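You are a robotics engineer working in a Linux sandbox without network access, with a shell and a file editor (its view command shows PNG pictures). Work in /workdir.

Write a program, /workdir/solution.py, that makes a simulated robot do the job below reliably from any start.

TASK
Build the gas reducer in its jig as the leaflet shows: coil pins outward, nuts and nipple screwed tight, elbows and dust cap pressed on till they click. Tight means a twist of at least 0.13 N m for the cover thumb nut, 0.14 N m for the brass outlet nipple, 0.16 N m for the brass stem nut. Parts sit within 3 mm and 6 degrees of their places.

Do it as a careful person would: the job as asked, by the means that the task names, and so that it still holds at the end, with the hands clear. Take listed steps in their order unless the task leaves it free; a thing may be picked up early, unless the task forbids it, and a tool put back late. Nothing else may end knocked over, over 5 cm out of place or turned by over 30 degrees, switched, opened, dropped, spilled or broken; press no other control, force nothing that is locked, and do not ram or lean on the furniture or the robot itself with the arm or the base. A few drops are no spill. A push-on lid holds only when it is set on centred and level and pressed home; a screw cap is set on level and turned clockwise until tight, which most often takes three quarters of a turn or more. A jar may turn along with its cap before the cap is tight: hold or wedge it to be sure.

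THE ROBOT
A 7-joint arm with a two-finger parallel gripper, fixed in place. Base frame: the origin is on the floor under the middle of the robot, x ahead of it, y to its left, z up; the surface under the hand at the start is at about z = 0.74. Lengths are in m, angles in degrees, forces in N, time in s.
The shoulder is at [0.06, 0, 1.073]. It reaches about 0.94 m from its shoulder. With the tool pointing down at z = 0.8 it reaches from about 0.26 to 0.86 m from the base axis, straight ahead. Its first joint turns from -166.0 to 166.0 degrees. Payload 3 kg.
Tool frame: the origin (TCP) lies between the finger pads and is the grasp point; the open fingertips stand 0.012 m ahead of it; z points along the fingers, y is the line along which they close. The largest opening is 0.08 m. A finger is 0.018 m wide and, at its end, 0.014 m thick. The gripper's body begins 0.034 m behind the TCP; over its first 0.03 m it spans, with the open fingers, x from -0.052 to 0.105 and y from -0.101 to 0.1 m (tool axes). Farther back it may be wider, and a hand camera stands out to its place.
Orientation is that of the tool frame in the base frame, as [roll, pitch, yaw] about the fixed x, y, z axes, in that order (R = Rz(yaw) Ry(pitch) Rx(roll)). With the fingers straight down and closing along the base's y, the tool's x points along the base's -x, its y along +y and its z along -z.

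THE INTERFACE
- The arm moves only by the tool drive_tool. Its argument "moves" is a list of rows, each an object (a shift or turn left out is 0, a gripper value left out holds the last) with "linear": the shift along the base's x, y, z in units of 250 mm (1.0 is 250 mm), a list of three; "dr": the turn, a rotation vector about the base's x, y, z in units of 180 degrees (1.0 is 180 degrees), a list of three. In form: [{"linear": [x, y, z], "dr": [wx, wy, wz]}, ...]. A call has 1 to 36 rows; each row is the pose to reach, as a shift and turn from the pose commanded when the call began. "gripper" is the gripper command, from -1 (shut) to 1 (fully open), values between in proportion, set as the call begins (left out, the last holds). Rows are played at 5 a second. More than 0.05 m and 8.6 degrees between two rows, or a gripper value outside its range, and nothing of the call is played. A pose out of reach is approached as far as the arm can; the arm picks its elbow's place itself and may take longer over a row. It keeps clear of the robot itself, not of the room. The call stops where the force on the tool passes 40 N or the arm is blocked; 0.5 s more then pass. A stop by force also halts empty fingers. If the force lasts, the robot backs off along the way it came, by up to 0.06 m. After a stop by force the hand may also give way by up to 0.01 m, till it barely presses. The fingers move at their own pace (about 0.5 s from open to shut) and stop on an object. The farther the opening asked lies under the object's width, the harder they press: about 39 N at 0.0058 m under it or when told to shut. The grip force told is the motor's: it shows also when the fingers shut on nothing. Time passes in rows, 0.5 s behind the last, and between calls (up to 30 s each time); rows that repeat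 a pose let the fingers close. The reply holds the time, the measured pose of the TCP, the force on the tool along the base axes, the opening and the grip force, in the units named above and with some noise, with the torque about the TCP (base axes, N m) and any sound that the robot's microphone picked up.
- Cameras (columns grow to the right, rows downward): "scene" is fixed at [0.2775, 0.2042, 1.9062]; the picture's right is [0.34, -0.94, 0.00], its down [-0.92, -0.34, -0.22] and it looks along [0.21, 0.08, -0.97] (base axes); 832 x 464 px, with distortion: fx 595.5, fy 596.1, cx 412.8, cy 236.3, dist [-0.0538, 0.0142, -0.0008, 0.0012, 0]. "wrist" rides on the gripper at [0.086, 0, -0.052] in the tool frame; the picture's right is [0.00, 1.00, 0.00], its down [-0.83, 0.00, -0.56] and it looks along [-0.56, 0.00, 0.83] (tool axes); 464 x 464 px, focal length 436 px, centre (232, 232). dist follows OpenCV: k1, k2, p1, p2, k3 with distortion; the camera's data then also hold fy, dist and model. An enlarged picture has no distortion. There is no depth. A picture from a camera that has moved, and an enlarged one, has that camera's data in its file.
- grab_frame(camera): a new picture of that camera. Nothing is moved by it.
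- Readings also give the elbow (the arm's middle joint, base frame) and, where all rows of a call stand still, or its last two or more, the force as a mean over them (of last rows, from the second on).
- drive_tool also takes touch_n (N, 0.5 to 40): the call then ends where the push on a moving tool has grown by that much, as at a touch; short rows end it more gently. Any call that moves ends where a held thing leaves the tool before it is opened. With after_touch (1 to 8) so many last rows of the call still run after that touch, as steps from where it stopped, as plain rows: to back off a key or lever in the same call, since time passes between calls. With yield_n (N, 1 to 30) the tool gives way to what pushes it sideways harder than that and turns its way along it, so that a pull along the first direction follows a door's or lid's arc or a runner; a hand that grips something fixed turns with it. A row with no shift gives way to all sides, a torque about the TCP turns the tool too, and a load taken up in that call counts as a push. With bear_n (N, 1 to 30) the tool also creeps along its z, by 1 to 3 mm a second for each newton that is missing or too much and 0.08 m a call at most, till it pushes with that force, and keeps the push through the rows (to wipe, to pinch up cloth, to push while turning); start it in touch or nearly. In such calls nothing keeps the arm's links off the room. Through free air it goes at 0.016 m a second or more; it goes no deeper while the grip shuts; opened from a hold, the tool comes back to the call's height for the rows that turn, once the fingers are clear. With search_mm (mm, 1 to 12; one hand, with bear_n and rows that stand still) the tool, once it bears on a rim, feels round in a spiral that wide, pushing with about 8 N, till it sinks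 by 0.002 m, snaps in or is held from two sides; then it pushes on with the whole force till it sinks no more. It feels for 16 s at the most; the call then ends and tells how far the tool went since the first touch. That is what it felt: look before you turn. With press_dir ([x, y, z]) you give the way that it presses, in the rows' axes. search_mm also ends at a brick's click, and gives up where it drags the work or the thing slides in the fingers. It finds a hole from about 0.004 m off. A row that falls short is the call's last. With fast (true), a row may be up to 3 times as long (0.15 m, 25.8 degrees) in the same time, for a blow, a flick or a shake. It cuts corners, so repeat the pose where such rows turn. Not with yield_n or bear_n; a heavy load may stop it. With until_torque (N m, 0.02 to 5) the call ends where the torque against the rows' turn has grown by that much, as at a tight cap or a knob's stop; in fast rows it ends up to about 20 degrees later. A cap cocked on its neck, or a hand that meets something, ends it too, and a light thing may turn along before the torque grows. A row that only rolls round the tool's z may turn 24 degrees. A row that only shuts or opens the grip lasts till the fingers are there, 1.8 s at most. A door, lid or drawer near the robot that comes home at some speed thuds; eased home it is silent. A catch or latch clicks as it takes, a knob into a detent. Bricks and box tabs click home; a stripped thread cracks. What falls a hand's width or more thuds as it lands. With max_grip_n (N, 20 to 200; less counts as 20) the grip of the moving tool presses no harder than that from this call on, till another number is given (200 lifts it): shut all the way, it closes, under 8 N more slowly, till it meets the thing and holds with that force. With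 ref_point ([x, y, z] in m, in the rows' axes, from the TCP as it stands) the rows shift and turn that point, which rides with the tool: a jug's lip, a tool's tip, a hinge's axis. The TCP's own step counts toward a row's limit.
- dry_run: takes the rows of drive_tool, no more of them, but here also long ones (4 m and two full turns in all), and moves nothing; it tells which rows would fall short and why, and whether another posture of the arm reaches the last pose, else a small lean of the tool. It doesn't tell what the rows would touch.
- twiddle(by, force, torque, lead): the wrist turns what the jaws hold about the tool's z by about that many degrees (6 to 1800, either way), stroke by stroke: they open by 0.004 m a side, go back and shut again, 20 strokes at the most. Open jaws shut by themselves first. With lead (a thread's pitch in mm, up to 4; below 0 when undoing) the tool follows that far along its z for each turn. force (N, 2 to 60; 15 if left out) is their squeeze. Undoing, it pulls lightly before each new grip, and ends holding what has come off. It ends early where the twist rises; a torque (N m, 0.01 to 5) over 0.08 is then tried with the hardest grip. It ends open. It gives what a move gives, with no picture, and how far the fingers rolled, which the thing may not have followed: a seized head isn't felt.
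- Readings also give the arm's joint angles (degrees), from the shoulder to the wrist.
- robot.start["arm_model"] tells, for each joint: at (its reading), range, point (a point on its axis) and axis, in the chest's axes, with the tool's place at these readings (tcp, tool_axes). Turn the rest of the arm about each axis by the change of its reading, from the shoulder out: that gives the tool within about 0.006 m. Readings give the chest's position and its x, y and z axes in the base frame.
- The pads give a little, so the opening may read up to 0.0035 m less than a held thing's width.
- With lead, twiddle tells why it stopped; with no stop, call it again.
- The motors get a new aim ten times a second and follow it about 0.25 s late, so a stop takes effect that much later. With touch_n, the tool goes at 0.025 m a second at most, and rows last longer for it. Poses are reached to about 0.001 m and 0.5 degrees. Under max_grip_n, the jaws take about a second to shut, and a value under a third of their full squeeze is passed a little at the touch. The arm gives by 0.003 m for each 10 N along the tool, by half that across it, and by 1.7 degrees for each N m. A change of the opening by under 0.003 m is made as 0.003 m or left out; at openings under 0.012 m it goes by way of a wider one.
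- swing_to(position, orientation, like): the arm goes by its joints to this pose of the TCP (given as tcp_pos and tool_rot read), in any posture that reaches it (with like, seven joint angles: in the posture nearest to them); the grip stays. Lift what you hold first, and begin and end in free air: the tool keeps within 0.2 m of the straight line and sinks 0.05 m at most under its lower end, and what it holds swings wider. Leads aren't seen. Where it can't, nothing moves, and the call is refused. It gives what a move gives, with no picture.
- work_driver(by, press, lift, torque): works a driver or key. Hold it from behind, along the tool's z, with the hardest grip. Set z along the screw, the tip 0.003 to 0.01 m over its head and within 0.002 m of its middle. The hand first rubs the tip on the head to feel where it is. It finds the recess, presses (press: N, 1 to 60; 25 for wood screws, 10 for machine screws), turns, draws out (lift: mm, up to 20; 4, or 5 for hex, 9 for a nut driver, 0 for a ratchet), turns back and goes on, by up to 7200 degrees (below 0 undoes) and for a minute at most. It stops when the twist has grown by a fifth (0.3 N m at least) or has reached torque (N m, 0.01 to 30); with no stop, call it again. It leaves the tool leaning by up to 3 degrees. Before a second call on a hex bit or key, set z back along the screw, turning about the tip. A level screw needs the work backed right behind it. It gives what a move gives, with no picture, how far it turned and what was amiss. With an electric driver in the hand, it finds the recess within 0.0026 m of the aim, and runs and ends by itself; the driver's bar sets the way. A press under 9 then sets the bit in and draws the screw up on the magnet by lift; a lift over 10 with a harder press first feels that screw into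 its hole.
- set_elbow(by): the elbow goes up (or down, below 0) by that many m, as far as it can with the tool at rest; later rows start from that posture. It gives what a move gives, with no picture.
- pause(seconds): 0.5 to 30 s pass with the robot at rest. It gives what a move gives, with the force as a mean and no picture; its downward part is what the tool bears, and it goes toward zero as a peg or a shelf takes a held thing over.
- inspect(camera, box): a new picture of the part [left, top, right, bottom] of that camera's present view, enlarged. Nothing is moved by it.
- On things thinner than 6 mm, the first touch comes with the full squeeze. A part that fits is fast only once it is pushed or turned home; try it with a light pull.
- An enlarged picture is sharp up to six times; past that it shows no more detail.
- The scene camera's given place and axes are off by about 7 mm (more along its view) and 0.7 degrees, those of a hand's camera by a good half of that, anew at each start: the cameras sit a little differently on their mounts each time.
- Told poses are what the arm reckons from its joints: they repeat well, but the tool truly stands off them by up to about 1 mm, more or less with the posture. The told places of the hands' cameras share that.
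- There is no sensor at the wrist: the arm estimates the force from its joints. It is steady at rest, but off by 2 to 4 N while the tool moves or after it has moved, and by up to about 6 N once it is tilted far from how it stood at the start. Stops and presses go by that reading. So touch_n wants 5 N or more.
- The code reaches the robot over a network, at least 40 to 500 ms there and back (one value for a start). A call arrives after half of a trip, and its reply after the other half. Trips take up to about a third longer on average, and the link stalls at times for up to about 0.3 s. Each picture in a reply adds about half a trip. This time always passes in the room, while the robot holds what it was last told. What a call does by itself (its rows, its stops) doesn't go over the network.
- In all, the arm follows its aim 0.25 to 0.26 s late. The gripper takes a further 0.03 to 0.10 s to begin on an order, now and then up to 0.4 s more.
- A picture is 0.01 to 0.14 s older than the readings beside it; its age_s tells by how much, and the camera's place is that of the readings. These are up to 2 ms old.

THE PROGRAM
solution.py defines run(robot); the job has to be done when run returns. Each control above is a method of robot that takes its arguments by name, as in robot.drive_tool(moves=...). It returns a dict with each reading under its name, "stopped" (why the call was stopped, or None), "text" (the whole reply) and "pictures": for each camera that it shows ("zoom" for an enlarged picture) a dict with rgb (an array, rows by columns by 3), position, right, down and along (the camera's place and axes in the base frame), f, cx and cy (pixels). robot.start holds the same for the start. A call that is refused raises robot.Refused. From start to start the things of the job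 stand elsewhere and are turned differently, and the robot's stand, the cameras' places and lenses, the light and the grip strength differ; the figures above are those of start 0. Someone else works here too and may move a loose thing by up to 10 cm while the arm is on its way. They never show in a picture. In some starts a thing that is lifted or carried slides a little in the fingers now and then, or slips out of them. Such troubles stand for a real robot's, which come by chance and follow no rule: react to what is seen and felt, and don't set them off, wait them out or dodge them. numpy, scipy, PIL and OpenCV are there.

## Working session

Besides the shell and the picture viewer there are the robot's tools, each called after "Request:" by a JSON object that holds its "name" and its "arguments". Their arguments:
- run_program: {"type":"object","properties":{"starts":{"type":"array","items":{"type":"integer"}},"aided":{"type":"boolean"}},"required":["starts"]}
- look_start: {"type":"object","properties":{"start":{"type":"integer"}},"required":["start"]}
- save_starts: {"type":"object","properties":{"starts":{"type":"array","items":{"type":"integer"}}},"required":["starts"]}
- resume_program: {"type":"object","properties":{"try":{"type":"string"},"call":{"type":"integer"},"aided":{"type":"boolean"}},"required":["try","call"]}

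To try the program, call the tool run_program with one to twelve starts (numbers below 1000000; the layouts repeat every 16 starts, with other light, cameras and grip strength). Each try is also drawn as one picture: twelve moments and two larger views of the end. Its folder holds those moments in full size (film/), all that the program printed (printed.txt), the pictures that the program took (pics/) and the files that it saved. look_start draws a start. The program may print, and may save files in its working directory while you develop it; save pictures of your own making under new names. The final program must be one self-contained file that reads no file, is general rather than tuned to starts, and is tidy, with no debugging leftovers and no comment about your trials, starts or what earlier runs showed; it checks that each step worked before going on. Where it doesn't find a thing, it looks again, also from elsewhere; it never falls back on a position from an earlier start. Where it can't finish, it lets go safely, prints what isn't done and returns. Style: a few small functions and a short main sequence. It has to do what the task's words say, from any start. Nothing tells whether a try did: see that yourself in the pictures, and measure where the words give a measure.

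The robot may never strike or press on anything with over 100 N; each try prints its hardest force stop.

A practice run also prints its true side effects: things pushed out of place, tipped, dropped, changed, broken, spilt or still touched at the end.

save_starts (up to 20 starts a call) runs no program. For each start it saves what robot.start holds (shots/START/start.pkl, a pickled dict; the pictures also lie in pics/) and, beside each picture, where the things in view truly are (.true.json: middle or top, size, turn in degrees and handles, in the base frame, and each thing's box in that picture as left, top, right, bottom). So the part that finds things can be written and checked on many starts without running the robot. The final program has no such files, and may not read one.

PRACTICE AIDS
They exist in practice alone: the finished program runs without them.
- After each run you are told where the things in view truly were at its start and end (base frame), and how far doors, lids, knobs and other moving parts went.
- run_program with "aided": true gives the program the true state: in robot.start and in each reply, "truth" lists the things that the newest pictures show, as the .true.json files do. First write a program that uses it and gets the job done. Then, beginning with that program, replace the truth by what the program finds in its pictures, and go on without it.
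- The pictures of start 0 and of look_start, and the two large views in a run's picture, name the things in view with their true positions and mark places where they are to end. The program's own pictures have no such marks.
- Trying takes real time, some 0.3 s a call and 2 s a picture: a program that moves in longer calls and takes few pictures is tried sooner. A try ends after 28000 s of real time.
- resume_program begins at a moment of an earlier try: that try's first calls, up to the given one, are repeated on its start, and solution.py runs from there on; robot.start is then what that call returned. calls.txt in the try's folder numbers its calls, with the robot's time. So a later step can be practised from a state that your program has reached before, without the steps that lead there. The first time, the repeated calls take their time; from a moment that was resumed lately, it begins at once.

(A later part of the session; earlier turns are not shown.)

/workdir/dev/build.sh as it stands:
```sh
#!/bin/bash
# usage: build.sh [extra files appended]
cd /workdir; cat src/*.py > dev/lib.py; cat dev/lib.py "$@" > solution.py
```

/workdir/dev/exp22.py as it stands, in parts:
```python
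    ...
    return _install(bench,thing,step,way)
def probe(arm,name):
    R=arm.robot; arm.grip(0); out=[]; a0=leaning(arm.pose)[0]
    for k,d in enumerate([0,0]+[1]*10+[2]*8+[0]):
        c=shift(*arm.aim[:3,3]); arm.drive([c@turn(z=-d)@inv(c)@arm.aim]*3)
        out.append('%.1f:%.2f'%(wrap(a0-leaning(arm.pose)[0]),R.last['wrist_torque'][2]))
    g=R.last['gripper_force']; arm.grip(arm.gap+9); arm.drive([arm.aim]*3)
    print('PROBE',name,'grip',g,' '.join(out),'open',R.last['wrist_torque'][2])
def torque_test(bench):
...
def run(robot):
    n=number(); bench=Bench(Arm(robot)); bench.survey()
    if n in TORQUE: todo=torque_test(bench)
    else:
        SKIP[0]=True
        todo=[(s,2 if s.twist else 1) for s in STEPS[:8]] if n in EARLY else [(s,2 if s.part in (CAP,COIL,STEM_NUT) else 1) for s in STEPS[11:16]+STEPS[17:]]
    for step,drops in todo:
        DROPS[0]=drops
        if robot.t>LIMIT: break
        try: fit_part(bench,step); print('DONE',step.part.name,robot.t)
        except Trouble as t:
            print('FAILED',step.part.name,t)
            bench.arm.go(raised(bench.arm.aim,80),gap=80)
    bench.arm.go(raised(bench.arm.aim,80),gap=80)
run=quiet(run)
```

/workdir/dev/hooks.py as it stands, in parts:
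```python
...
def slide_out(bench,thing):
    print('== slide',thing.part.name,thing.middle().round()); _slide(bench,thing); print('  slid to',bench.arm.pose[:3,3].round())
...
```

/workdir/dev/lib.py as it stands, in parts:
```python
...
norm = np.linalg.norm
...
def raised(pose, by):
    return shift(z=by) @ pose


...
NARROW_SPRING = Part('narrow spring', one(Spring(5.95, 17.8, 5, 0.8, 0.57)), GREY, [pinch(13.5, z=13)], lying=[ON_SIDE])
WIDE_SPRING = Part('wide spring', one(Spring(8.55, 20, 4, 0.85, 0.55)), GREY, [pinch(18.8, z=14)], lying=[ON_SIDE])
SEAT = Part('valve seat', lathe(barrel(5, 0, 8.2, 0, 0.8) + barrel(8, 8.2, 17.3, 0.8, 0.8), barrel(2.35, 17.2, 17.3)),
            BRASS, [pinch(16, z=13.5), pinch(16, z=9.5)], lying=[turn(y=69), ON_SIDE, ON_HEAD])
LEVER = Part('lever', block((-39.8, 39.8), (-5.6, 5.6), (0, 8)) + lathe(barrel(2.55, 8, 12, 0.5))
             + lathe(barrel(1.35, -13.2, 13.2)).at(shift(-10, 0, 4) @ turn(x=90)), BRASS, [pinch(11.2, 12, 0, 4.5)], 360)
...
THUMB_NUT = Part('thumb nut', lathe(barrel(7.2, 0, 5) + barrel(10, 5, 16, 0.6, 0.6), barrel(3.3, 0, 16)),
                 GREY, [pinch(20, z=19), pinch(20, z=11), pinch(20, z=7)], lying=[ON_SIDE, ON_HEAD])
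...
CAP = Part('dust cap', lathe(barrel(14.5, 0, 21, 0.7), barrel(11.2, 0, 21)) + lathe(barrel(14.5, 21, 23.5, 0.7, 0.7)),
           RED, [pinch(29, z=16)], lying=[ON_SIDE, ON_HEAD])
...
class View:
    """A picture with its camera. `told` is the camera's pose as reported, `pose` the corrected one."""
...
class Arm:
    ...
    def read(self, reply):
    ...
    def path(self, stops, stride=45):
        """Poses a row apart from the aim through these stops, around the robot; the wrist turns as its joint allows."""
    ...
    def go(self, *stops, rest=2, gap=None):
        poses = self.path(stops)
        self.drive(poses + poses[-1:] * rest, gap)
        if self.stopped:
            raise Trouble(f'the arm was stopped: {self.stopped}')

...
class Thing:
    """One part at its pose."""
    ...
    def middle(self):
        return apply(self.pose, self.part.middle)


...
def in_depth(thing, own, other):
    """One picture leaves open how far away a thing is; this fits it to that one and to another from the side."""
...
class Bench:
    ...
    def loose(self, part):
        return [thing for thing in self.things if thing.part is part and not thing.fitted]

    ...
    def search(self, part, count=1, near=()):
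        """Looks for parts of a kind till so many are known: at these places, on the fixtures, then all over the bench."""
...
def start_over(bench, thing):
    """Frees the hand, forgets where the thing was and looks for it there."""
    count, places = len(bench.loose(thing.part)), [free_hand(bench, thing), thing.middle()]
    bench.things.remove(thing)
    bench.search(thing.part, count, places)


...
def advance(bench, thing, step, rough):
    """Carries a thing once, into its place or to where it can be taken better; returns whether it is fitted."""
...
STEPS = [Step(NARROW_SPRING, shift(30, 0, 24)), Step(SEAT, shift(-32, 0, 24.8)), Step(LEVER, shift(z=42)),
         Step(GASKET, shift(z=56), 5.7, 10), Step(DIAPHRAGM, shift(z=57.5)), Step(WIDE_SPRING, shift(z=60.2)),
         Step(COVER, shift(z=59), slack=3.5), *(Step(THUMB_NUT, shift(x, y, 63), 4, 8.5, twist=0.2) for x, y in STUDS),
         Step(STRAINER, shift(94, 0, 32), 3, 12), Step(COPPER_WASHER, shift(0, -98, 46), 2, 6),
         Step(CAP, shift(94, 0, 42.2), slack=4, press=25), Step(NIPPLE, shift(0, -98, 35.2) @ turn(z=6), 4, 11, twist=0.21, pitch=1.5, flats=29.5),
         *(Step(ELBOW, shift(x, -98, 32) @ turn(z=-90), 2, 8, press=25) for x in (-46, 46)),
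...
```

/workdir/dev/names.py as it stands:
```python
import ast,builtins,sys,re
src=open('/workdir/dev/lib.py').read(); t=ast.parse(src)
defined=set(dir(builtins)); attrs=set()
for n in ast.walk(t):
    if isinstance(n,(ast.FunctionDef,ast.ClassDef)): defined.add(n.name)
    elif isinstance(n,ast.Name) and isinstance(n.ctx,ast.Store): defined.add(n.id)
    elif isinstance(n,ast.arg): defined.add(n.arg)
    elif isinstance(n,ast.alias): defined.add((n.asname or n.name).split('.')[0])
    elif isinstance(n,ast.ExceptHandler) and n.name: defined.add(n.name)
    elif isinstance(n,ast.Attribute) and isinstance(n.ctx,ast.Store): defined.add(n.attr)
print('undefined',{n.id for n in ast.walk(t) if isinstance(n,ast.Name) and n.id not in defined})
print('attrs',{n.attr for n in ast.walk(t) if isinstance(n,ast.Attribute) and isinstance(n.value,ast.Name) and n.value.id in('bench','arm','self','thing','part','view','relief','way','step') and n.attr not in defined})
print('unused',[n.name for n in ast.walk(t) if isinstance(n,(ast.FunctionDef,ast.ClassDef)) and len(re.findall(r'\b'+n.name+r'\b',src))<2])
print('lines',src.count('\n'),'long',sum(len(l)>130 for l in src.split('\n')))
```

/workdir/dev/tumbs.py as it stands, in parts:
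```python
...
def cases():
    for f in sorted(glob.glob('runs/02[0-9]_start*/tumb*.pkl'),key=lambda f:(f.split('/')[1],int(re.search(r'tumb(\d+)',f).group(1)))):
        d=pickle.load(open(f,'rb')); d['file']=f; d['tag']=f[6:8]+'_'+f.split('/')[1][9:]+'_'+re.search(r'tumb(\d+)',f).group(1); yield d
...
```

```bash
cd /workdir && cat src/c_parts.py
```

```text
# ---------------------------------------------------------------- the parts, the jig and the hand

def barrel(radius, low, high, chamfer=0.0, foot=0.0):
    """The profile of a cylinder with chamfers at its top and its foot; a bore's chamfer is negative."""
    profile = [(radius - foot, low), (radius, low + foot), (radius, high - abs(chamfer)), (radius - chamfer, high)]
    return list(dict.fromkeys(profile))


def lugs(thickness):
    return join(lathe(barrel(9, 0, thickness), barrel(3.4, 0, thickness), x, y) for x, y in STUDS)


def pinch(width, x=0.0, y=0.0, z=0.0, line=(0, 1, 0)):
    """A way to hold a part: its width there, the point between the pads, and the line along which they close."""
    return width, np.array([x, y, z]), unit(np.array(line, float))


@dataclass(eq=False)
class Part:
    """A kind of part. Its frame stands on the middle of its foot, as it sits in the finished reducer.

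    It serves the same after a turn by `period` about its z. `lying` are the other ways in which it comes to rest,
    and `holes` the places in the rack that hold it upright.
    """
    name: str
    shape: Shape
    colour: tuple
    pinches: list
    period: int = 1
    lying: list = field(default_factory=list)
    holes: list = field(default_factory=list)

    def __post_init__(self):
        self.points = self.shape.skin(1.2)
        low, high = self.points.min(0), self.points.max(0)
        self.middle, self.height = (low + high) / 2, high[2]
        self.radius = norm(self.points - self.middle, axis=1).max()
        coiled = isinstance(self.shape.solids[0][0], Spring)
        self.spins = range(20, 360, 20) if coiled else {60: (15, 30, 45), 360: (180,)}.get(self.period, ())
        turned = [way @ shift(*-self.middle) for way in [np.eye(4)] + self.lying]
        self.rests = [raised(way, -apply(way, self.points)[:, 2].min()) for way in turned]

    def variants(self, pose):
        return [pose @ turn(z=a) for a in range(0, 360, max(self.period, 15))]

    def lookalikes(self, pose):
        """Turns about its own z that a coarse look does not tell from this pose."""
        return [pose @ turn(z=a) for a in self.spins]

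    def like(self, pose, other):
        """The variant of a pose that is turned most like the other one."""
        return pose @ turn(z=self.period * round(heading((inv(pose) @ other)[:3, 0]) / self.period))


# Tints of the parts against that of the bench top.
BRASS, GREY, BLUE, CREAM = (0.4, -0.38), (0.25, 0.11), (-0.23, 0.38), (0.27, -0.03)
ORANGE, RED, COPPER = (0.87, -0.35), (1.0, 0.12), (0.7, -0.25)
STUDS = [(-53.03, 53.03), (53.03, -53.03), (53.03, 53.03), (-53.03, -53.03)]
ON_SIDE, ON_HEAD, ENDWISE = turn(y=90), turn(y=180), (0, 0, 1)
DIAGONALS = [(1, 1, 0), (1, 1.7, 0), (1.7, 1, 0)]
BARB = lathe(barrel(7.3, 8, 36.2, 1), barrel(6, 15, 36.2)) + join(lathe(barrel(8.2, h, h + 0.05)) for h in (21, 27, 33))
HEXAGON = join(block((-9.5, 9.5), (-5.48, 5.48), (12.6, 20.5)).at(turn(z=a)) for a in (0, 60, 120))

NARROW_SPRING = Part('narrow spring', one(Spring(5.95, 17.8, 5, 0.8, 0.57)), GREY, [pinch(13.5, z=13)], lying=[ON_SIDE])
WIDE_SPRING = Part('wide spring', one(Spring(8.55, 20, 4, 0.85, 0.55)), GREY, [pinch(18.8, z=14)], lying=[ON_SIDE])
SEAT = Part('valve seat', lathe(barrel(5, 0, 8.2, 0, 0.8) + barrel(8, 8.2, 17.3, 0.8, 0.8), barrel(2.35, 17.2, 17.3)),
            BRASS, [pinch(16, z=13.5), pinch(16, z=9.5)], lying=[turn(y=69), ON_SIDE, ON_HEAD])
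LEVER = Part('lever', block((-39.8, 39.8), (-5.6, 5.6), (0, 8)) + lathe(barrel(2.55, 8, 12, 0.5))
             + lathe(barrel(1.35, -13.2, 13.2)).at(shift(-10, 0, 4) @ turn(x=90)), BRASS, [pinch(11.2, 12, 0, 4.5)], 360)
GASKET = Part('gasket', lathe(barrel(68, 0, 1.5), barrel(56.85, 0, 1.5)) + lugs(1.5), CREAM, [pinch(11.2, 0, 62.4, 5)], 90)
GASKET.rests.append(shift(z=12))
DIAPHRAGM = Part('diaphragm', lathe(barrel(68, 0, 1.5) + barrel(35.8, 1.5, 2.7) + barrel(6.5, 2.7, 15.3, 1)) + lugs(1.5),
                 ORANGE, [pinch(13, z=10, line=line) for line in DIAGONALS], 90)
COVER = Part('cover', lathe(barrel(68, 0, 4) + [(60, 4)]) + lathe([(60, 4), (42, 12), (16, 15.6)]).plain()
             + lathe(barrel(16, 15.6, 27.8, 1.2) + barrel(11.1, 27.8, 28.2)) + lugs(4),
             GREY, [pinch(32, z=27, line=line) for line in DIAGONALS], 90)
THUMB_NUT = Part('thumb nut', lathe(barrel(7.2, 0, 5) + barrel(10, 5, 16, 0.6, 0.6), barrel(3.3, 0, 16)),
                 GREY, [pinch(20, z=19), pinch(20, z=11), pinch(20, z=7)], lying=[ON_SIDE, ON_HEAD])
STRAINER = Part('strainer', lathe(barrel(6, 0, 30, 1.1, 1.1)), BRASS, [pinch(12, z=25), pinch(30, z=15, line=ENDWISE)],
                lying=[ON_SIDE], holes=[shift(80, -28, 12)])
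COPPER_WASHER = Part('copper washer', lathe(barrel(12.5, 0, 1.8, 0.4, 0.4), barrel(8.54, 0, 1.8)), COPPER, [pinch(25, z=0.9)])
STEEL_WASHER = Part('steel washer', lathe(barrel(12, 0, 1.8, 0.4, 0.4), barrel(6.33, 0, 1.8)), GREY, [pinch(24, z=0.9)])
CAP = Part('dust cap', lathe(barrel(14.5, 0, 21, 0.7), barrel(11.2, 0, 21)) + lathe(barrel(14.5, 21, 23.5, 0.7, 0.7)),
           RED, [pinch(29, z=16)], lying=[ON_SIDE, ON_HEAD])
NIPPLE = Part('nipple', HEXAGON + lathe(barrel(6, 1, 55)).plain()
              + lathe(barrel(7.75, 0, 12.6, 0, 0.7) + barrel(7.9, 20.5, 54) + [(8.6, 56.4), (7.5, 62)], barrel(6.6, 0, 62)),
              BRASS, [pinch(15.8, z=42), pinch(62, z=31, line=ENDWISE)], 60, [turn(y=92.3)], [shift(-70, 28, 8)])
ELBOW = Part('elbow', lathe(barrel(6.9, 0, 5, 0, 1.2) + barrel(6.9, 6.9, 14) + barrel(10.85, 14, 42, 2, 2)) + BARB.at(shift(z=31) @ ON_SIDE),
             GREY, [pinch(21.7, z=34), pinch(47, 12.7, 0, 31, (1, 0, 0)), pinch(42, z=21, line=ENDWISE)], 360,
             [turn(y=5.8) @ turn(x=90), turn(y=5.8) @ turn(x=-90)], [shift(55, 28, 8), shift(-5, 28, 8)])
COIL = Part('coil', block((-20, 20), (-18, 18), (0, 38.9), rounding=3.8) + lathe(barrel(11.5, 38.9, 39), barrel(6.1, 38.9, 39))
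            + join(block((-31, -20), span, (28, 28.8)) for span in ((-11, -5), (5, 11))), BLUE,
            [pinch(36, z=30), pinch(40, z=34, line=(1, 0, 0)), pinch(36, z=18), pinch(40, z=14, line=(1, 0, 0))], 360,
            [ON_SIDE, turn(x=90), turn(x=-90)])
STEM_NUT = Part('stem nut', lathe(barrel(8.2, 0, 5) + barrel(12, 5, 16, 0.6, 0.6), barrel(4.3, 0, 16)),
                BRASS, [pinch(24, z=11), pinch(24, z=7)], lying=[ON_SIDE, ON_HEAD])
PARTS = [NARROW_SPRING, WIDE_SPRING, SEAT, LEVER, GASKET, DIAPHRAGM, COVER, THUMB_NUT, STRAINER, COPPER_WASHER,
         STEEL_WASHER, CAP, NIPPLE, ELBOW, COIL, STEM_NUT]

CASTING = join([
    lathe(barrel(68, 6, 56, 0.6), barrel(57.9, 24, 56)), lathe(barrel(58, 6, 24)).plain(),
    lathe(barrel(4.4, 24, 34, 1.2), x=30), lathe(barrel(10, 24, 33, 0.6), barrel(5.2, 24, 33, -0.8), x=-32),
    lathe(barrel(17, 6, 42.1, 0.6) + barrel(10.93, 42.1, 54, 0.55), barrel(6.3, 42, 54, -1), x=94),
    lathe(barrel(16.6, 31, 47.5, 0.3), barrel(8.3, 31, 46, -0.8) + barrel(13, 46, 47.5), y=-98),
    lathe(barrel(5.8, 46, 83.2, 1.9) + barrel(4, 83.2, 94.8, 1), x=-102),
    *(lathe(barrel(13.95, 31, 46, 0.57), barrel(7.3, 31, 46, -1), x, -98) for x in (-46, 46)),
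    *(lathe(barrel(8.85, 10, 56, 0.5) + barrel(3, 56, 70.4, 1), (), x, y) for x, y in STUDS),
    *(block(x, y, z) for y in ((-11.8, -6.8), (6.8, 11.8)) for x, z in
      [((-15.9, -4.1), (24, 43.9)), ((-15.9, -13.3), (43.9, 52.85)), ((-6.7, -4.1), (43.9, 52.85))]),
    (block((-61, 61), (-113, -63), (6, 31)) + block((-124, -60), (-22, 22), (6, 46)) + block((60, 80), (-12, 12), (6, 31))).plain()])
BOLT = lathe(barrel(6.4, 6, 6.75)) + lathe(barrel(4.8, 6, 11)).plain()
NEST = block((-75, 75), (-112, -88), (6, 17)) + block((-30, 30), (-127, -116), (6, 17)) + block((-116, -91), (-35, 35), (6, 17))
JIG = join([block((-124.7, 124.7), (-131, 89.7), (0, 5.35)), CASTING, NEST.plain(),
            *(BOLT.at(shift(x, y)) for x in (-110, 110) for y in (-117, 75))])

PEGS = {COPPER_WASHER: shift(-80, -28, 29), STEEL_WASHER: shift(-27, -28, 29)}
RACK = join([block((-110, 110), (-55, 55), (0, 20)),
             lathe(barrel(10, 20, 29) + barrel(8, 29, 33.3, 0.7), (), -80, -28),
             lathe(barrel(8, 20, 29) + barrel(5.8, 29, 33.3, 0.7), (), -27, -28),
             *(lathe(barrel(r, 19.9, 20), (), x, y) for r, x, y in
               [(5.35, 27, -28), (6.35, 80, -28), (8.35, -70, 28), (7.35, -5, 28), (7.35, 55, 28)])])
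RACK_FLATS = [shift(x, y, 20) for x, y in ((-38, 36), (25, 36), (54, -36), (92, 20))]
GASKET_REST = join(block((-72, 72), span, (0, 12)) for span in ((-35, -25), (25, 35))) + block((-8, 8), (-25, 25), (0, 5))
LEAFLET = block((-213, 213), (0, 310), (-1, 0)).at(turn(x=60))

PALM = join([block((-18, 18), (-101, 101), (-70, -34)), block((-27, 27), (-101, 101), (-110, -70)),
             block((-52, 80), (-14, 14), (-85, -62)), block((-52, -18), (-14, 14), (-62, -46)),
             block((-11, 11), (-15, 15), (-12, 12)).at(shift(92, 0, -66) @ turn(y=-34)), lathe(barrel(50, -270, -110))])
FINGER = block((-9, 9), (0, 14), (-10, 12.7)) + block((-11, 11), (0, 24), (-35, -10))


def fingers(gap):
    return FINGER.at(shift(y=gap / 2)) + FINGER.at(turn(z=180) @ shift(y=gap / 2))


@functools.cache
def hand_points(*gaps):
    return np.vstack([PALM.skin(6)] + [fingers(gap).skin(3) for gap in gaps])
```

```bash
cd /workdir && cat > dev/cfg.py <<'E'
SEED=11; TORQUE=(24,30,22); EARLY=(48,51,54,57,60); LIMIT=1300
E
python - <<'E'
s=open('/workdir/dev/exp22.py').read()
a=s.index('def probe'); b=s.index('def run')
s=s[:a]+s[b:]
s=s.replace("todo=torque_test(bench)","todo=[(STEPS[i],0) for i in (17,18,19,12,14)]")
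s=s.replace("""    bench.arm.go(raised(bench.arm.aim,80),gap=80)
run=""","""    if n in TORQUE:
        for part in {24:(THUMB_NUT,WIDE_SPRING),30:(LEVER,NARROW_SPRING),22:(SEAT,CAP)}[n]:
            try:
                thing=bench.search(part)[0]; was=thing.middle(); slide_out(bench,thing); start_over(bench,thing)
                print('SLID',part.name,was.round(),[t.middle().round() for t in bench.loose(part)])
                thing=min(bench.loose(part),key=lambda t:norm(t.middle()-was)); print('ROUGH',advance(bench,thing,next(s for s in STEPS if s.part is part),True),[t.middle().round() for t in bench.loose(part)])
            except Trouble as t: print('FAILED',part.name,t); bench.arm.go(raised(bench.arm.aim,80),gap=80)
    bench.arm.go(raised(bench.arm.aim,80),gap=80)
run=""")
open('/workdir/dev/exp23.py','w').write(s)
E
bash dev/build.sh dev/hooks.py dev/cfg.py dev/exp23.py; python dev/names.py; cat dev/tumbs.py | head -30; cat > /tmp/t.py <<'E'
import sys; sys.path.insert(0,'/workdir/dev')
from tumbs import *
L=list(cases())[:2]
a,b=[View(d['pic'],d['corr']) for d in L]
t=in_depth(Thing(SEAT,np.eye(4),0.0),a,b); print(t.match,t.middle())
E
python /tmp/t.py
```

```text
undefined set()
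attrs set()
unused ['run', '__add__', '__post_init__']
lines 1640 long 10
import sys,glob,re,pickle; sys.path.insert(0,'/workdir/dev')
from tools import *
def cases():
    for f in sorted(glob.glob('runs/02[0-9]_start*/tumb*.pkl'),key=lambda f:(f.split('/')[1],int(re.search(r'tumb(\d+)',f).group(1)))):
        d=pickle.load(open(f,'rb')); d['file']=f; d['tag']=f[6:8]+'_'+f.split('/')[1][9:]+'_'+re.search(r'tumb(\d+)',f).group(1); yield d
if __name__=='__main__':
    import collections; c=collections.defaultdict(list)
    for d in cases(): c[d['tag'][:5],d['part']].append('%s:%.2f'%(d['tag'].split('_')[2],d['got'][1]))
    for k,v in c.items(): print(k,' '.join(v[:9]))
0.0 [0.01 0.   8.65]
```

```bash
cd /workdir && cat dev/plan.py | head -40; (time timeout 500 python dev/plan.py runs/021_start16 runs/021_start19 runs/021_start25) 2>&1 | tail -20
```

```text
# plan all steps offline on surveyed states: plan.py run_dir...
import sys,pickle,time; sys.path.insert(0,'/workdir/dev')
from tools import *
np.set_printoptions(precision=0,suppress=True,linewidth=200)
V='-v' in sys.argv
for path in [a for a in sys.argv[1:] if a!='-v']:
    d=pickle.load(open(path+'/survey.pkl','rb')); b=load_bench(d['state']); out=[]; T=time.time()
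    b.things=[t for t in b.things if t.match>.25]
    for step in STEPS:
        part,goal=step.part,b.fixtures[JIG]@step.place; txt=''
        for k in range(4):
            if not b.loose(part): txt+=' MISSING'; break
            thing=max(b.loose(part),key=lambda t:t.match); t0=time.time()
            way,final=plan(b,thing,raised(goal,step.stop),3 if step.press or step.twist else 25)
            if not way:
                try: r=rough_grasp(b,thing); txt+=f' rough{leaning(r.tool)[:2]} tw{wrap(twist(r.tool)):.0f} w{r.width:.0f} e{r.effort:.0f}'; thing.pose,thing.fitted=goal,True; break
                except Trouble: txt+=f' FAIL r={norm((thing.middle()-SHOULDER)[:2]):.0f} tilt {angle(thing.pose[:3,2],(0,0,1)):.0f}'; thing.pose,thing.fitted=goal,True; break
            there=way.target@inv(way.held)
            if V: print(part.name,final,'r',round(norm((thing.middle()-SHOULDER)[:2])),'twist',round(wrap(twist(way.tool))),round(wrap(twist(there))),'pitch',leaning(way.tool)[1:],leaning(there)[1:],'held',way.held[:3,3],'w',way.width,'strain %.1f %.1f'%(strain(way.tool),strain(there)),'e %.1f t %.1f'%(way.effort,time.time()-t0))
            thing.pose=way.target
            if final: thing.pose,thing.fitted=goal,True; txt+=' g%d'%leaning(there)[1] if abs(leaning(there)[1])>3 else ''; break
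            txt+=' s%d/%d e%d'%(leaning(way.tool)[1],leaning(there)[1],way.effort)
        else: txt+=' LOOP'
        if txt: out.append(part.name+txt)
    print(path,round(time.time()-T),'s:','; '.join(out))
runs/021_start16 23 s: gasket MISSING; strainer s11/11 e5 s-36/53 e11; nipple s0/0 e0 s49/-42 e10; elbow rough[-162.   35.] tw-179 w51 e8; elbow rough[-102.   45.] tw126 w49 e16; stem nut s-35/-36 e10
runs/021_start19 9 s: gasket MISSING; nipple s0/0 e4 s49/-42 e10; elbow s11/11 e7 s-35/53 e14; elbow s0/0 e4 s-35/53 e14
runs/021_start25 14 s: gasket MISSING; nipple s0/0 e0 s49/-42 e10; elbow s0/0 e4 s49/-40 e14; elbow rough[156.  -0.] tw-122 w49 e2

real	0m46.555s
user	0m53.817s
sys	0m0.632s
```

```bash
cd /workdir && grep -h -E "== (plan|rough)" runs/021_start16/log.txt | grep -E "elbow|rough" | cut -c1-200; echo; grep -h -E "== (plan|rough)" runs/021_start25/log.txt | grep -E "elbow|rough" | cut -c1-200
```

```text
== plan elbow False t 1674.0 # 416 at [866. 287. 750.] tilt 90 NO WAY
== rough [-170.   36.    0.] w 60 e 10.7
== plan elbow False t 1722.7 # 433 at [844. 364. 750.] tilt 90 NO WAY
== rough [-110.   50.    0.] w 57 e 33.1
== plan elbow False t 1774.2 # 455 at [703.  25. 750.] tilt 90 tool [-36.  -0.  -0.] -> [599. 113. 751.] [-0.  0.  0.] w 42 e 4.2 cpu 0.8
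== plan elbow False t 1802.5 # 469 at [586. 134. 750.] tilt 90 tool [83. 50. -9.] -> [772. 211. 747.] [ 91. -40.   0.] w 47 e 14.0 cpu 0.3
== plan elbow True t 1831.7 # 482 at [760. 211. 768.] tilt 0 tool [91. -0.  0.] -> [392. 388. 774.] [134.   0.   0.] w 47 e 2.7 cpu 0.2
== plan elbow False t 1884.8 # 502 at [126. 640. 750.] tilt 90 tool [83. -0. -0.] -> [723.   1. 751.] [-0. -0.  0.] w 42 e 4.4 cpu 0.9
== plan elbow False t 1921.6 # 518 at [710.  22. 750.] tilt 90 tool [83. 50. -9.] -> [771. 211. 747.] [ 91. -40.   0.] w 47 e 14.1 cpu 0.4
== plan elbow True t 1952.4 # 532 at [759. 211. 768.] tilt 0 tool [91.  0.  0.] -> [457. 322. 774.] [134.   0.   0.] w 47 e 2.7 cpu 0.2

== plan elbow False t 1602.2 # 385 at [642.   1. 749.] tilt 90 tool [-42.  -0.  -0.] -> [687.   1. 751.] [-0. -0.  0.] w 42 e 4.2 cpu 0.8
== plan elbow False t 1630.1 # 399 at [674.  22. 749.] tilt 90 tool [83. 50. -9.] -> [738. 247. 747.] [104. -40.  -0.] w 47 e 14.1 cpu 0.3
== plan elbow True t 1677.6 # 413 at [726. 244. 768.] tilt 0 tool [104.  -0.  -0.] -> [322. 387. 773.] [135.   0.   0.] w 47 e 2.7 cpu 0.1
== plan elbow False t 1728.0 # 432 at [502. 304. 749.] tilt 90 NO WAY
== rough [130.  -0.   0.] w 52 e 5.2
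== plan elbow False t 1766.8 # 449 at [672.  20. 749.] tilt 90 tool [92. -0.  0.] -> [ 83. 651. 751.] [90. -0.  0.] w 42 e 4.0 cpu 0.7
== plan elbow False t 1803.1 # 465 at [ 62. 638. 749.] tilt 90 tool [173.  50.  -9.] -> [737. 243. 747.] [117. -40.  -0.] w 47 e 14.4 cpu 0.3
== plan elbow True t 1836.5 # 479 at [726. 237. 768.] tilt 0 tool [117.  -0.  -0.] -> [387. 321. 773.] [135.   0.   0.] w 47 e 2.6 cpu 0.2
```

Request:
{"name": "run_program", "arguments": {"starts": [22,24,30,48,49,51,52,54,55,57,58,60]}}

```text
start 22: the simulator could not run this start; take another

start 24: the program ran to its end; ended at 900 s after 299 calls; force stops 0; side effects: none; picture: runs/023_start24/film.png
truly, at the start (base frame, m): brass valve seat middle [0.749, 0.295, 0.749], turned -33.0 degrees; narrow lever spring middle [0.666, 0.387, 0.749], turned 121.0 degrees; rocker lever middle [0.697, -0.18, 0.746], turned 138.0 degrees; lugged cover gasket middle [0.265, 0.398, 0.753], turned -36.0 degrees; main diaphragm middle [0.408, 0.525, 0.748], turned 130.0 degrees; wide cover spring middle [0.593, 0.055, 0.75], turned 159.0 degrees; domed cover middle [0.19, 0.64, 0.754], turned -6.0 degrees; copper outlet washer middle [0.666, 0.171, 0.77], turned -45.0 degrees; gauze inlet strainer middle [0.535, 0.02, 0.755], turned -10.0 degrees; blue reducer coil middle [0.309, 0.265, 0.76], turned 80.0 degrees; steel coil washer middle [0.704, 0.134, 0.77], turned -45.0 degrees; cover thumb nut middle [0.512, 0.106, 0.748], turned 36.0 degrees; cover thumb nut middle [0.805, 0.285, 0.748], turned -174.0 degrees; cover thumb nut middle [0.79, 0.234, 0.748], turned -19.0 degrees; cover thumb nut middle [0.898, 0.049, 0.748], turned -51.0 degrees; water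 elbow middle [0.452, 0.136, 0.75], turned 42.0 degrees
truly, at the end (base frame, m): brass valve seat middle [0.749, 0.295, 0.749], turned -33.0 degrees; narrow lever spring middle [0.666, 0.387, 0.749], turned 121.0 degrees; rocker lever middle [0.697, -0.18, 0.746], turned 138.0 degrees; lugged cover gasket middle [0.265, 0.398, 0.753], turned -36.0 degrees; main diaphragm middle [0.408, 0.525, 0.748], turned 130.0 degrees; wide cover spring middle [0.637, 0.028, 0.75], turned 86.0 degrees; domed cover middle [0.19, 0.64, 0.754], turned -6.0 degrees; copper outlet washer middle [0.461, 0.249, 0.787], turned -45.0 degrees; gauze inlet strainer middle [0.535, 0.02, 0.755], turned -10.0 degrees; blue reducer coil middle [0.455, 0.394, 0.806], turned -135.0 degrees; cover thumb nut middle [0.023, 0.631, 0.749], turned 90.0 degrees; cover thumb nut middle [0.805, 0.285, 0.748], turned -174.0 degrees; cover thumb nut middle [0.79, 0.234, 0.748], turned -19.0 degrees; cover thumb nut middle [0.898, 0.049, 0.748], turned -51.0 degrees; water elbow middle [0.452, 0.136, 0.75], turned 42.0 degrees; water elbow middle [0.814, -0.043, 0.75], turned 10.0 degrees

start 30: the program ran to its end; ended at 814 s after 266 calls; force stops 1, the hardest at 40 N; side effects: none; picture: runs/023_start30/film.png
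truly, at the start (base frame, m): brass valve seat middle [0.689, -0.179, 0.749], turned -129.0 degrees; narrow lever spring middle [0.646, 0.025, 0.749], turned -84.0 degrees; rocker lever middle [0.56, 0.076, 0.746], turned -42.0 degrees; lugged cover gasket middle [0.22, 0.331, 0.753], turned -37.0 degrees; main diaphragm middle [0.348, 0.489, 0.748], turned -31.0 degrees; wide cover spring middle [0.455, 0.019, 0.75], turned 169.0 degrees; domed cover middle [0.145, 0.676, 0.754], turned 144.0 degrees; copper outlet washer middle [0.631, 0.136, 0.77], turned -45.0 degrees; gauze inlet strainer middle [0.745, -0.135, 0.755], turned 153.0 degrees; blue reducer coil middle [0.603, -0.008, 0.76], turned -152.0 degrees; steel coil washer middle [0.668, 0.099, 0.77], turned -45.0 degrees; cover thumb nut middle [0.425, 0.109, 0.748], turned 140.0 degrees; cover thumb nut middle [0.49, 0.055, 0.748], turned 67.0 degrees; cover thumb nut middle [0.883, 0.164, 0.748], turned 144.0 degrees; cover thumb nut middle [0.646, -0.11, 0.748], turned 124.0 degrees; water elbow middle [0.818, -0.084, 0.75], turned 166.0 degrees
truly, at the end (base frame, m): brass valve seat middle [0.689, -0.179, 0.749], turned -129.0 degrees; narrow lever spring middle [0.594, -0.011, 0.749], turned -147.0 degrees; rocker lever middle [0.114, 0.49, 0.746], turned 60.0 degrees; lugged cover gasket middle [0.22, 0.331, 0.753], turned -37.0 degrees; main diaphragm middle [0.348, 0.489, 0.748], turned -31.0 degrees; wide cover spring middle [0.455, 0.019, 0.75], turned 169.0 degrees; domed cover middle [0.145, 0.676, 0.754], turned 144.0 degrees; copper outlet washer middle [0.426, 0.213, 0.787], turned -13.0 degrees; gauze inlet strainer middle [0.745, -0.135, 0.755], turned 153.0 degrees; blue reducer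 coil middle [0.419, 0.359, 0.806], turned -135.0 degrees; steel coil washer middle [0.422, 0.354, 0.826], turned 102.0 degrees; cover thumb nut middle [0.425, 0.109, 0.748], turned 140.0 degrees; cover thumb nut middle [0.49, 0.055, 0.748], turned 67.0 degrees; cover thumb nut middle [0.883, 0.164, 0.748], turned 144.0 degrees; cover thumb nut middle [0.646, -0.11, 0.748], turned 124.0 degrees; water elbow middle [0.818, -0.084, 0.75], turned 166.0 degrees

start 48: the program ran to its end; ended at 1334 s after 533 calls; force stops 2, the hardest at 40 N; side effects: none; picture: runs/023_start48/film.png
truly, at the start (base frame, m): brass valve seat middle [0.69, -0.011, 0.749], turned 5.0 degrees; narrow lever spring middle [0.505, 0.212, 0.749], turned 70.0 degrees; rocker lever middle [0.606, 0.08, 0.746], turned 161.0 degrees; lugged cover gasket middle [0.221, 0.484, 0.753], turned -35.0 degrees; main diaphragm middle [0.341, 0.606, 0.748], turned -48.0 degrees; wide cover spring middle [0.541, 0.25, 0.75], turned 120.0 degrees; domed cover middle [0.163, 0.707, 0.754], turned -62.0 degrees; copper outlet washer middle [0.637, 0.267, 0.77], turned -44.0 degrees; gauze inlet strainer middle [0.653, 0.421, 0.746], turned 135.0 degrees; blue reducer coil middle [0.455, 0.168, 0.76], turned -83.0 degrees; steel coil washer middle [0.675, 0.23, 0.77], turned -44.0 degrees; cover thumb nut middle [0.39, 0.231, 0.748], turned 50.0 degrees; cover thumb nut middle [0.76, -0.052, 0.748], turned -18.0 degrees; cover thumb nut middle [0.707, 0.059, 0.748], turned 162.0 degrees; cover thumb nut middle [0.553, 0.161, 0.748], turned 99.0 degrees; water elbow middle [0.868, 0.289, 0.75], turned -54.0 degrees
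truly, at the end (base frame, m): lugged cover gasket middle [0.494, 0.426, 0.797], turned -45.0 degrees; main diaphragm middle [0.495, 0.426, 0.805], turned -44.0 degrees; domed cover middle [0.495, 0.426, 0.813], turned -45.0 degrees; copper outlet washer middle [0.638, 0.267, 0.77], turned -44.0 degrees; gauze inlet strainer middle [0.653, 0.421, 0.746], turned 135.0 degrees; blue reducer coil middle [0.455, 0.168, 0.76], turned -83.0 degrees; steel coil washer middle [0.675, 0.23, 0.77], turned -44.0 degrees; cover thumb nut middle [0.443, 0.395, 0.814], turned -169.0 degrees; cover thumb nut middle [0.76, -0.052, 0.748], turned -18.0 degrees; cover thumb nut middle [0.126, 0.642, 0.748], turned 137.0 degrees; cover thumb nut middle [0.553, 0.161, 0.748], turned 99.0 degrees; water elbow middle [0.868, 0.289, 0.75], turned -54.0 degrees; water elbow middle [0.844, 0.366, 0.75], turned -42.0 degrees; brass outlet nipple middle [0.363, 0.285, 0.749], turned 77.0 degrees; inlet dust cap middle [0.495, 0.113, 0.752], turned -25.0 degrees; brass stem nut middle [0.901, 0.149, 0.748], turned -179.0 degrees

start 49: the program ran to its end; ended at 1659 s after 604 calls; force stops 0; side effects: none; picture: runs/023_start49/film.png
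truly, at the start (base frame, m): brass valve seat middle [0.714, -0.132, 0.749], turned -19.0 degrees; narrow lever spring middle [0.783, -0.095, 0.749], turned -62.0 degrees; rocker lever middle [0.485, -0.01, 0.746], turned -53.0 degrees; lugged cover gasket middle [0.222, 0.358, 0.753], turned -48.0 degrees; main diaphragm middle [0.357, 0.557, 0.748], turned 143.0 degrees; wide cover spring middle [0.351, 0.165, 0.75], turned 93.0 degrees; copper outlet washer middle [0.631, 0.136, 0.77], turned -45.0 degrees; gauze inlet strainer middle [0.6, 0.367, 0.755], turned 103.0 degrees; blue reducer coil middle [0.275, 0.217, 0.76], turned 69.0 degrees; steel coil washer middle [0.668, 0.098, 0.77], turned -45.0 degrees; cover thumb nut middle [0.717, -0.039, 0.748], turned 12.0 degrees; cover thumb nut middle [0.544, -0.069, 0.748], turned 35.0 degrees; cover thumb nut middle [0.434, 0.057, 0.748], turned 62.0 degrees; cover thumb nut middle [0.466, 0.084, 0.748], turned -166.0 degrees; water elbow middle [0.566, 0.111, 0.75], turned 125.0 degrees; water elbow middle [0.894, 0.104, 0.75], turned -166.0 degrees
truly, at the end (base frame, m): brass valve seat middle [0.714, -0.132, 0.749], turned -19.0 degrees; narrow lever spring middle [0.783, -0.095, 0.749], turned -62.0 degrees; rocker lever middle [0.485, -0.01, 0.746], turned -53.0 degrees; main diaphragm middle [0.357, 0.557, 0.748], turned 143.0 degrees; wide cover spring middle [0.351, 0.165, 0.75], turned 93.0 degrees; domed cover middle [0.085, 0.521, 0.754], turned 25.0 degrees; copper outlet washer middle [0.427, 0.213, 0.787], turned 22.0 degrees; steel coil washer middle [0.668, 0.098, 0.77], turned -45.0 degrees; cover thumb nut middle [0.717, -0.039, 0.748], turned 12.0 degrees; cover thumb nut middle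 [0.544, -0.069, 0.748], turned 35.0 degrees; cover thumb nut middle [0.434, 0.057, 0.748], turned 62.0 degrees; cover thumb nut middle [0.466, 0.084, 0.748], turned -166.0 degrees; water elbow middle [0.538, 0.157, 0.767], turned -123.0 degrees; water elbow middle [0.385, 0.237, 0.793], turned -45.0 degrees; brass outlet nipple middle [0.214, 0.633, 0.771], turned -60.0 degrees; inlet dust cap middle [0.562, 0.216, 0.794], turned -30.0 degrees

start 51: the program ran to its end; ended at 1501 s after 493 calls; force stops 2, the hardest at 45 N; side effects: none; picture: runs/023_start51/film.png
truly, at the start (base frame, m): brass valve seat middle [0.776, 0.214, 0.749], turned 148.0 degrees; narrow lever spring middle [0.553, 0.013, 0.749], turned -18.0 degrees; rocker lever middle [0.459, 0.165, 0.746], turned 17.0 degrees; lugged cover gasket middle [0.13, 0.49, 0.753], turned -40.0 degrees; main diaphragm middle [0.241, 0.631, 0.748], turned 46.0 degrees; wide cover spring middle [0.69, 0.099, 0.75], turned 52.0 degrees; domed cover middle [0.074, 0.703, 0.754], turned 30.0 degrees; copper outlet washer middle [0.56, 0.277, 0.77], turned -45.0 degrees; gauze inlet strainer middle [0.434, 0.077, 0.755], turned 18.0 degrees; blue reducer coil middle [0.573, 0.449, 0.76], turned 32.0 degrees; steel coil washer middle [0.598, 0.24, 0.77], turned -45.0 degrees; cover thumb nut middle [0.681, 0.036, 0.748], turned -60.0 degrees; cover thumb nut middle [0.181, 0.374, 0.748], turned 123.0 degrees; cover thumb nut middle [0.53, 0.076, 0.748], turned -81.0 degrees; cover thumb nut middle [0.345, 0.2, 0.748], turned -160.0 degrees; water elbow middle [0.501, 0.524, 0.75], turned 110.0 degrees
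truly, at the end (base frame, m): brass valve seat middle [0.497, 0.396, 0.754], turned -109.0 degrees; narrow lever spring middle [0.446, 0.402, 0.773], turned -99.0 degrees; rocker lever middle [0.425, 0.423, 0.788], turned -45.0 degrees; lugged cover gasket middle [0.13, 0.49, 0.753], turned -40.0 degrees; main diaphragm middle [0.241, 0.631, 0.748], turned 46.0 degrees; wide cover spring middle [0.69, 0.099, 0.75], turned 52.0 degrees; domed cover middle [0.074, 0.703, 0.754], turned 30.0 degrees; copper outlet washer middle [0.56, 0.277, 0.77], turned -45.0 degrees; gauze inlet strainer middle [0.434, 0.077, 0.755], turned 18.0 degrees; blue reducer coil middle [0.573, 0.449, 0.76], turned 32.0 degrees; steel coil washer middle [0.598, 0.24, 0.77], turned -45.0 degrees; cover thumb nut middle [0.681, 0.036, 0.748], turned -60.0 degrees; cover thumb nut middle [0.181, 0.374, 0.748], turned 123.0 degrees; cover thumb nut middle [0.53, 0.076, 0.748], turned -81.0 degrees; cover thumb nut middle [0.345, 0.2, 0.748], turned -160.0 degrees; water elbow middle [0.501, 0.524, 0.75], turned 110.0 degrees

start 52: the program ran to its end; ended at 1445 s after 463 calls; force stops 1, the hardest at 40 N; side effects: none; picture: runs/023_start52/film.png
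truly, at the start (base frame, m): brass valve seat middle [0.605, 0.474, 0.747], turned -42.0 degrees; narrow lever spring middle [0.828, 0.071, 0.749], turned -78.0 degrees; rocker lever middle [0.786, -0.071, 0.746], turned 32.0 degrees; lugged cover gasket middle [0.226, 0.47, 0.753], turned -39.0 degrees; main diaphragm middle [0.389, 0.634, 0.748], turned -18.0 degrees; wide cover spring middle [0.887, 0.234, 0.75], turned -123.0 degrees; domed cover middle [0.205, 0.751, 0.754], turned 108.0 degrees; copper outlet washer middle [0.666, 0.242, 0.77], turned -45.0 degrees; gauze inlet strainer middle [0.687, 0.136, 0.755], turned 124.0 degrees; blue reducer coil middle [0.738, 0.367, 0.76], turned -46.0 degrees; steel coil washer middle [0.704, 0.204, 0.77], turned -45.0 degrees; cover thumb nut middle [0.729, -0.134, 0.748], turned 37.0 degrees; cover thumb nut middle [0.74, 0.062, 0.748], turned -133.0 degrees; cover thumb nut middle [0.537, 0.169, 0.748], turned 14.0 degrees; cover thumb nut middle [0.723, -0.046, 0.748], turned -94.0 degrees; water elbow middle [0.678, 0.008, 0.75], turned 100.0 degrees
truly, at the end (base frame, m): brass valve seat middle [0.605, 0.474, 0.747], turned -42.0 degrees; narrow lever spring middle [0.828, 0.071, 0.749], turned -78.0 degrees; rocker lever middle [0.786, -0.071, 0.746], turned 32.0 degrees; lugged cover gasket middle [0.226, 0.47, 0.753], turned -39.0 degrees; main diaphragm middle [0.389, 0.634, 0.748], turned -18.0 degrees; wide cover spring middle [0.887, 0.234, 0.75], turned -123.0 degrees; domed cover middle [0.205, 0.751, 0.754], turned 108.0 degrees; copper outlet washer middle [0.461, 0.319, 0.788], turned 69.0 degrees; blue reducer coil middle [0.738, 0.367, 0.76], turned -46.0 degrees; steel coil washer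 middle [0.704, 0.204, 0.77], turned -45.0 degrees; cover thumb nut middle [0.729, -0.134, 0.748], turned 37.0 degrees; cover thumb nut middle [0.74, 0.062, 0.748], turned -133.0 degrees; cover thumb nut middle [0.537, 0.169, 0.748], turned 14.0 degrees; cover thumb nut middle [0.723, -0.046, 0.748], turned -94.0 degrees; water elbow middle [0.678, 0.008, 0.75], turned 100.0 degrees; water elbow middle [0.6, 0.07, 0.75], turned 56.0 degrees

start 54: the program ran to its end; ended at 982 s after 330 calls; force stops 1, the hardest at 40 N; side effects: none; picture: runs/023_start54/film.png
truly, at the start (base frame, m): brass valve seat middle [0.723, 0.033, 0.749], turned 48.0 degrees; narrow lever spring middle [0.305, 0.374, 0.749], turned 159.0 degrees; rocker lever middle [0.427, 0.185, 0.746], turned -38.0 degrees; lugged cover gasket middle [0.197, 0.53, 0.753], turned -25.0 degrees; main diaphragm middle [0.382, 0.633, 0.748], turned -62.0 degrees; wide cover spring middle [0.343, 0.335, 0.75], turned 35.0 degrees; domed cover middle [0.233, 0.777, 0.754], turned 44.0 degrees; copper outlet washer middle [0.631, 0.277, 0.77], turned -45.0 degrees; gauze inlet strainer middle [0.774, 0.054, 0.755], turned -10.0 degrees; blue reducer coil middle [0.649, 0.464, 0.76], turned -152.0 degrees; steel coil washer middle [0.668, 0.24, 0.77], turned -45.0 degrees; cover thumb nut middle [0.322, 0.296, 0.748], turned 100.0 degrees; cover thumb nut middle [0.505, 0.198, 0.748], turned 3.0 degrees; cover thumb nut middle [0.541, 0.221, 0.748], turned -165.0 degrees; cover thumb nut middle [0.4, 0.261, 0.748], turned 126.0 degrees; water elbow middle [0.581, 0.141, 0.75], turned 91.0 degrees
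truly, at the end (base frame, m): lugged cover gasket middle [0.494, 0.424, 0.797], turned -45.0 degrees; main diaphragm middle [0.496, 0.424, 0.805], turned -45.0 degrees; wide cover spring middle [0.37, 0.33, 0.749], turned 116.0 degrees; domed cover middle [0.233, 0.777, 0.754], turned 44.0 degrees; copper outlet washer middle [0.631, 0.277, 0.77], turned -45.0 degrees; gauze inlet strainer middle [0.774, 0.054, 0.755], turned -10.0 degrees; blue reducer coil middle [0.649, 0.464, 0.76], turned -152.0 degrees; steel coil washer middle [0.668, 0.24, 0.77], turned -45.0 degrees; cover thumb nut middle [0.322, 0.296, 0.748], turned 100.0 degrees; cover thumb nut middle [0.505, 0.198, 0.748], turned 3.0 degrees; cover thumb nut middle [0.541, 0.221, 0.748], turned -165.0 degrees; cover thumb nut middle [0.4, 0.261, 0.748], turned 126.0 degrees; water elbow middle [0.581, 0.141, 0.75], turned 91.0 degrees; water elbow middle [0.864, 0.083, 0.75], turned 55.0 degrees; brass outlet nipple middle [0.746, 0.344, 0.749], turned -96.0 degrees; inlet dust cap middle [0.642, 0.09, 0.752], turned -14.0 degrees
 ~^^^^^^^
  File "solution.py", line 1804, in run
    bench.arm.go(raised(bench.arm.aim,80),gap=80)
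    ~~~~~~~~~~~~^^^^^^^^^^^^^^^^^^^^^^^^^^^^^^^^^
  File "solution.py", line 687, in go
    raise Trouble(f'the arm was stopped: {self.stopped}')
<run_path>.Trouble: the arm was stopped: out of reach

start 55: the simulator could not run this start; take another

start 57: the program ran to its end; ended at 1517 s after 423 calls; force stops 8, the hardest at 48 N; side effects: rd body was pushed out of place; rd diaphragm is still touched; rd diaphragm does not stay where it was left; picture: runs/023_start57/film.png
truly, at the start (base frame, m): brass valve seat middle [0.557, 0.447, 0.749], turned -145.0 degrees; narrow lever spring middle [0.63, 0.075, 0.749], turned -31.0 degrees; rocker lever middle [0.799, 0.151, 0.746], turned -15.0 degrees; lugged cover gasket middle [0.162, 0.5, 0.753], turned -45.0 degrees; main diaphragm middle [0.294, 0.609, 0.748], turned -57.0 degrees; wide cover spring middle [0.735, 0.022, 0.75], turned -95.0 degrees; domed cover middle [0.068, 0.639, 0.754], turned 135.0 degrees; copper outlet washer middle [0.604, 0.307, 0.77], turned -46.0 degrees; gauze inlet strainer middle [0.493, 0.195, 0.755], turned -125.0 degrees; blue reducer coil middle [0.307, 0.25, 0.76], turned 113.0 degrees; steel coil washer middle [0.641, 0.269, 0.77], turned -46.0 degrees; cover thumb nut middle [0.611, -0.062, 0.748], turned -66.0 degrees; cover thumb nut middle [0.48, 0.243, 0.748], turned -21.0 degrees; cover thumb nut middle [0.504, -0.004, 0.748], turned -124.0 degrees; cover thumb nut middle [0.546, 0.072, 0.748], turned -161.0 degrees; water elbow middle [0.503, 0.305, 0.751], turned 17.0 degrees
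truly, at the end (base frame, m): brass valve seat middle [0.415, 0.467, 0.805], turned 114.0 degrees; narrow lever spring middle [0.469, 0.437, 0.795], turned -37.0 degrees; rocker lever middle [0.444, 0.448, 0.814], turned -30.0 degrees; lugged cover gasket middle [0.445, 0.447, 0.823], turned -29.0 degrees; main diaphragm middle [0.389, 0.511, 0.872], turned -26.0 degrees; wide cover spring middle [0.735, 0.022, 0.75], turned -95.0 degrees; domed cover middle [0.068, 0.639, 0.754], turned 135.0 degrees; copper outlet washer middle [0.604, 0.307, 0.77], turned -46.0 degrees; gauze inlet strainer middle [0.493, 0.195, 0.755], turned -125.0 degrees; blue reducer coil middle [0.307, 0.25, 0.76], turned 113.0 degrees; steel coil washer middle [0.641, 0.269, 0.77], turned -46.0 degrees; cover thumb nut middle [0.611, -0.062, 0.748], turned -66.0 degrees; cover thumb nut middle [0.48, 0.243, 0.748], turned -21.0 degrees; cover thumb nut middle [0.504, -0.004, 0.748], turned -124.0 degrees; cover thumb nut middle [0.546, 0.072, 0.748], turned -161.0 degrees; water elbow middle [0.503, 0.305, 0.751], turned 17.0 degrees
t.name,robot.t)
         ~~~~~~~~^^^^^^^^^^^^
  File "solution.py", line 1611, in fit_part
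    start_over(bench, thing)
    ~~~~~~~~~~^^^^^^^^^^^^^^
  File "solution.py", line 1514, in start_over
    bench.things.remove(thing)
    ~~~~~~~~~~~~~~~~~~~^^^^^^^
ValueError: list.remove(x): x not in list

start 58: the simulator could not run this start; take another

start 60: the simulator could not run this start; take another
```

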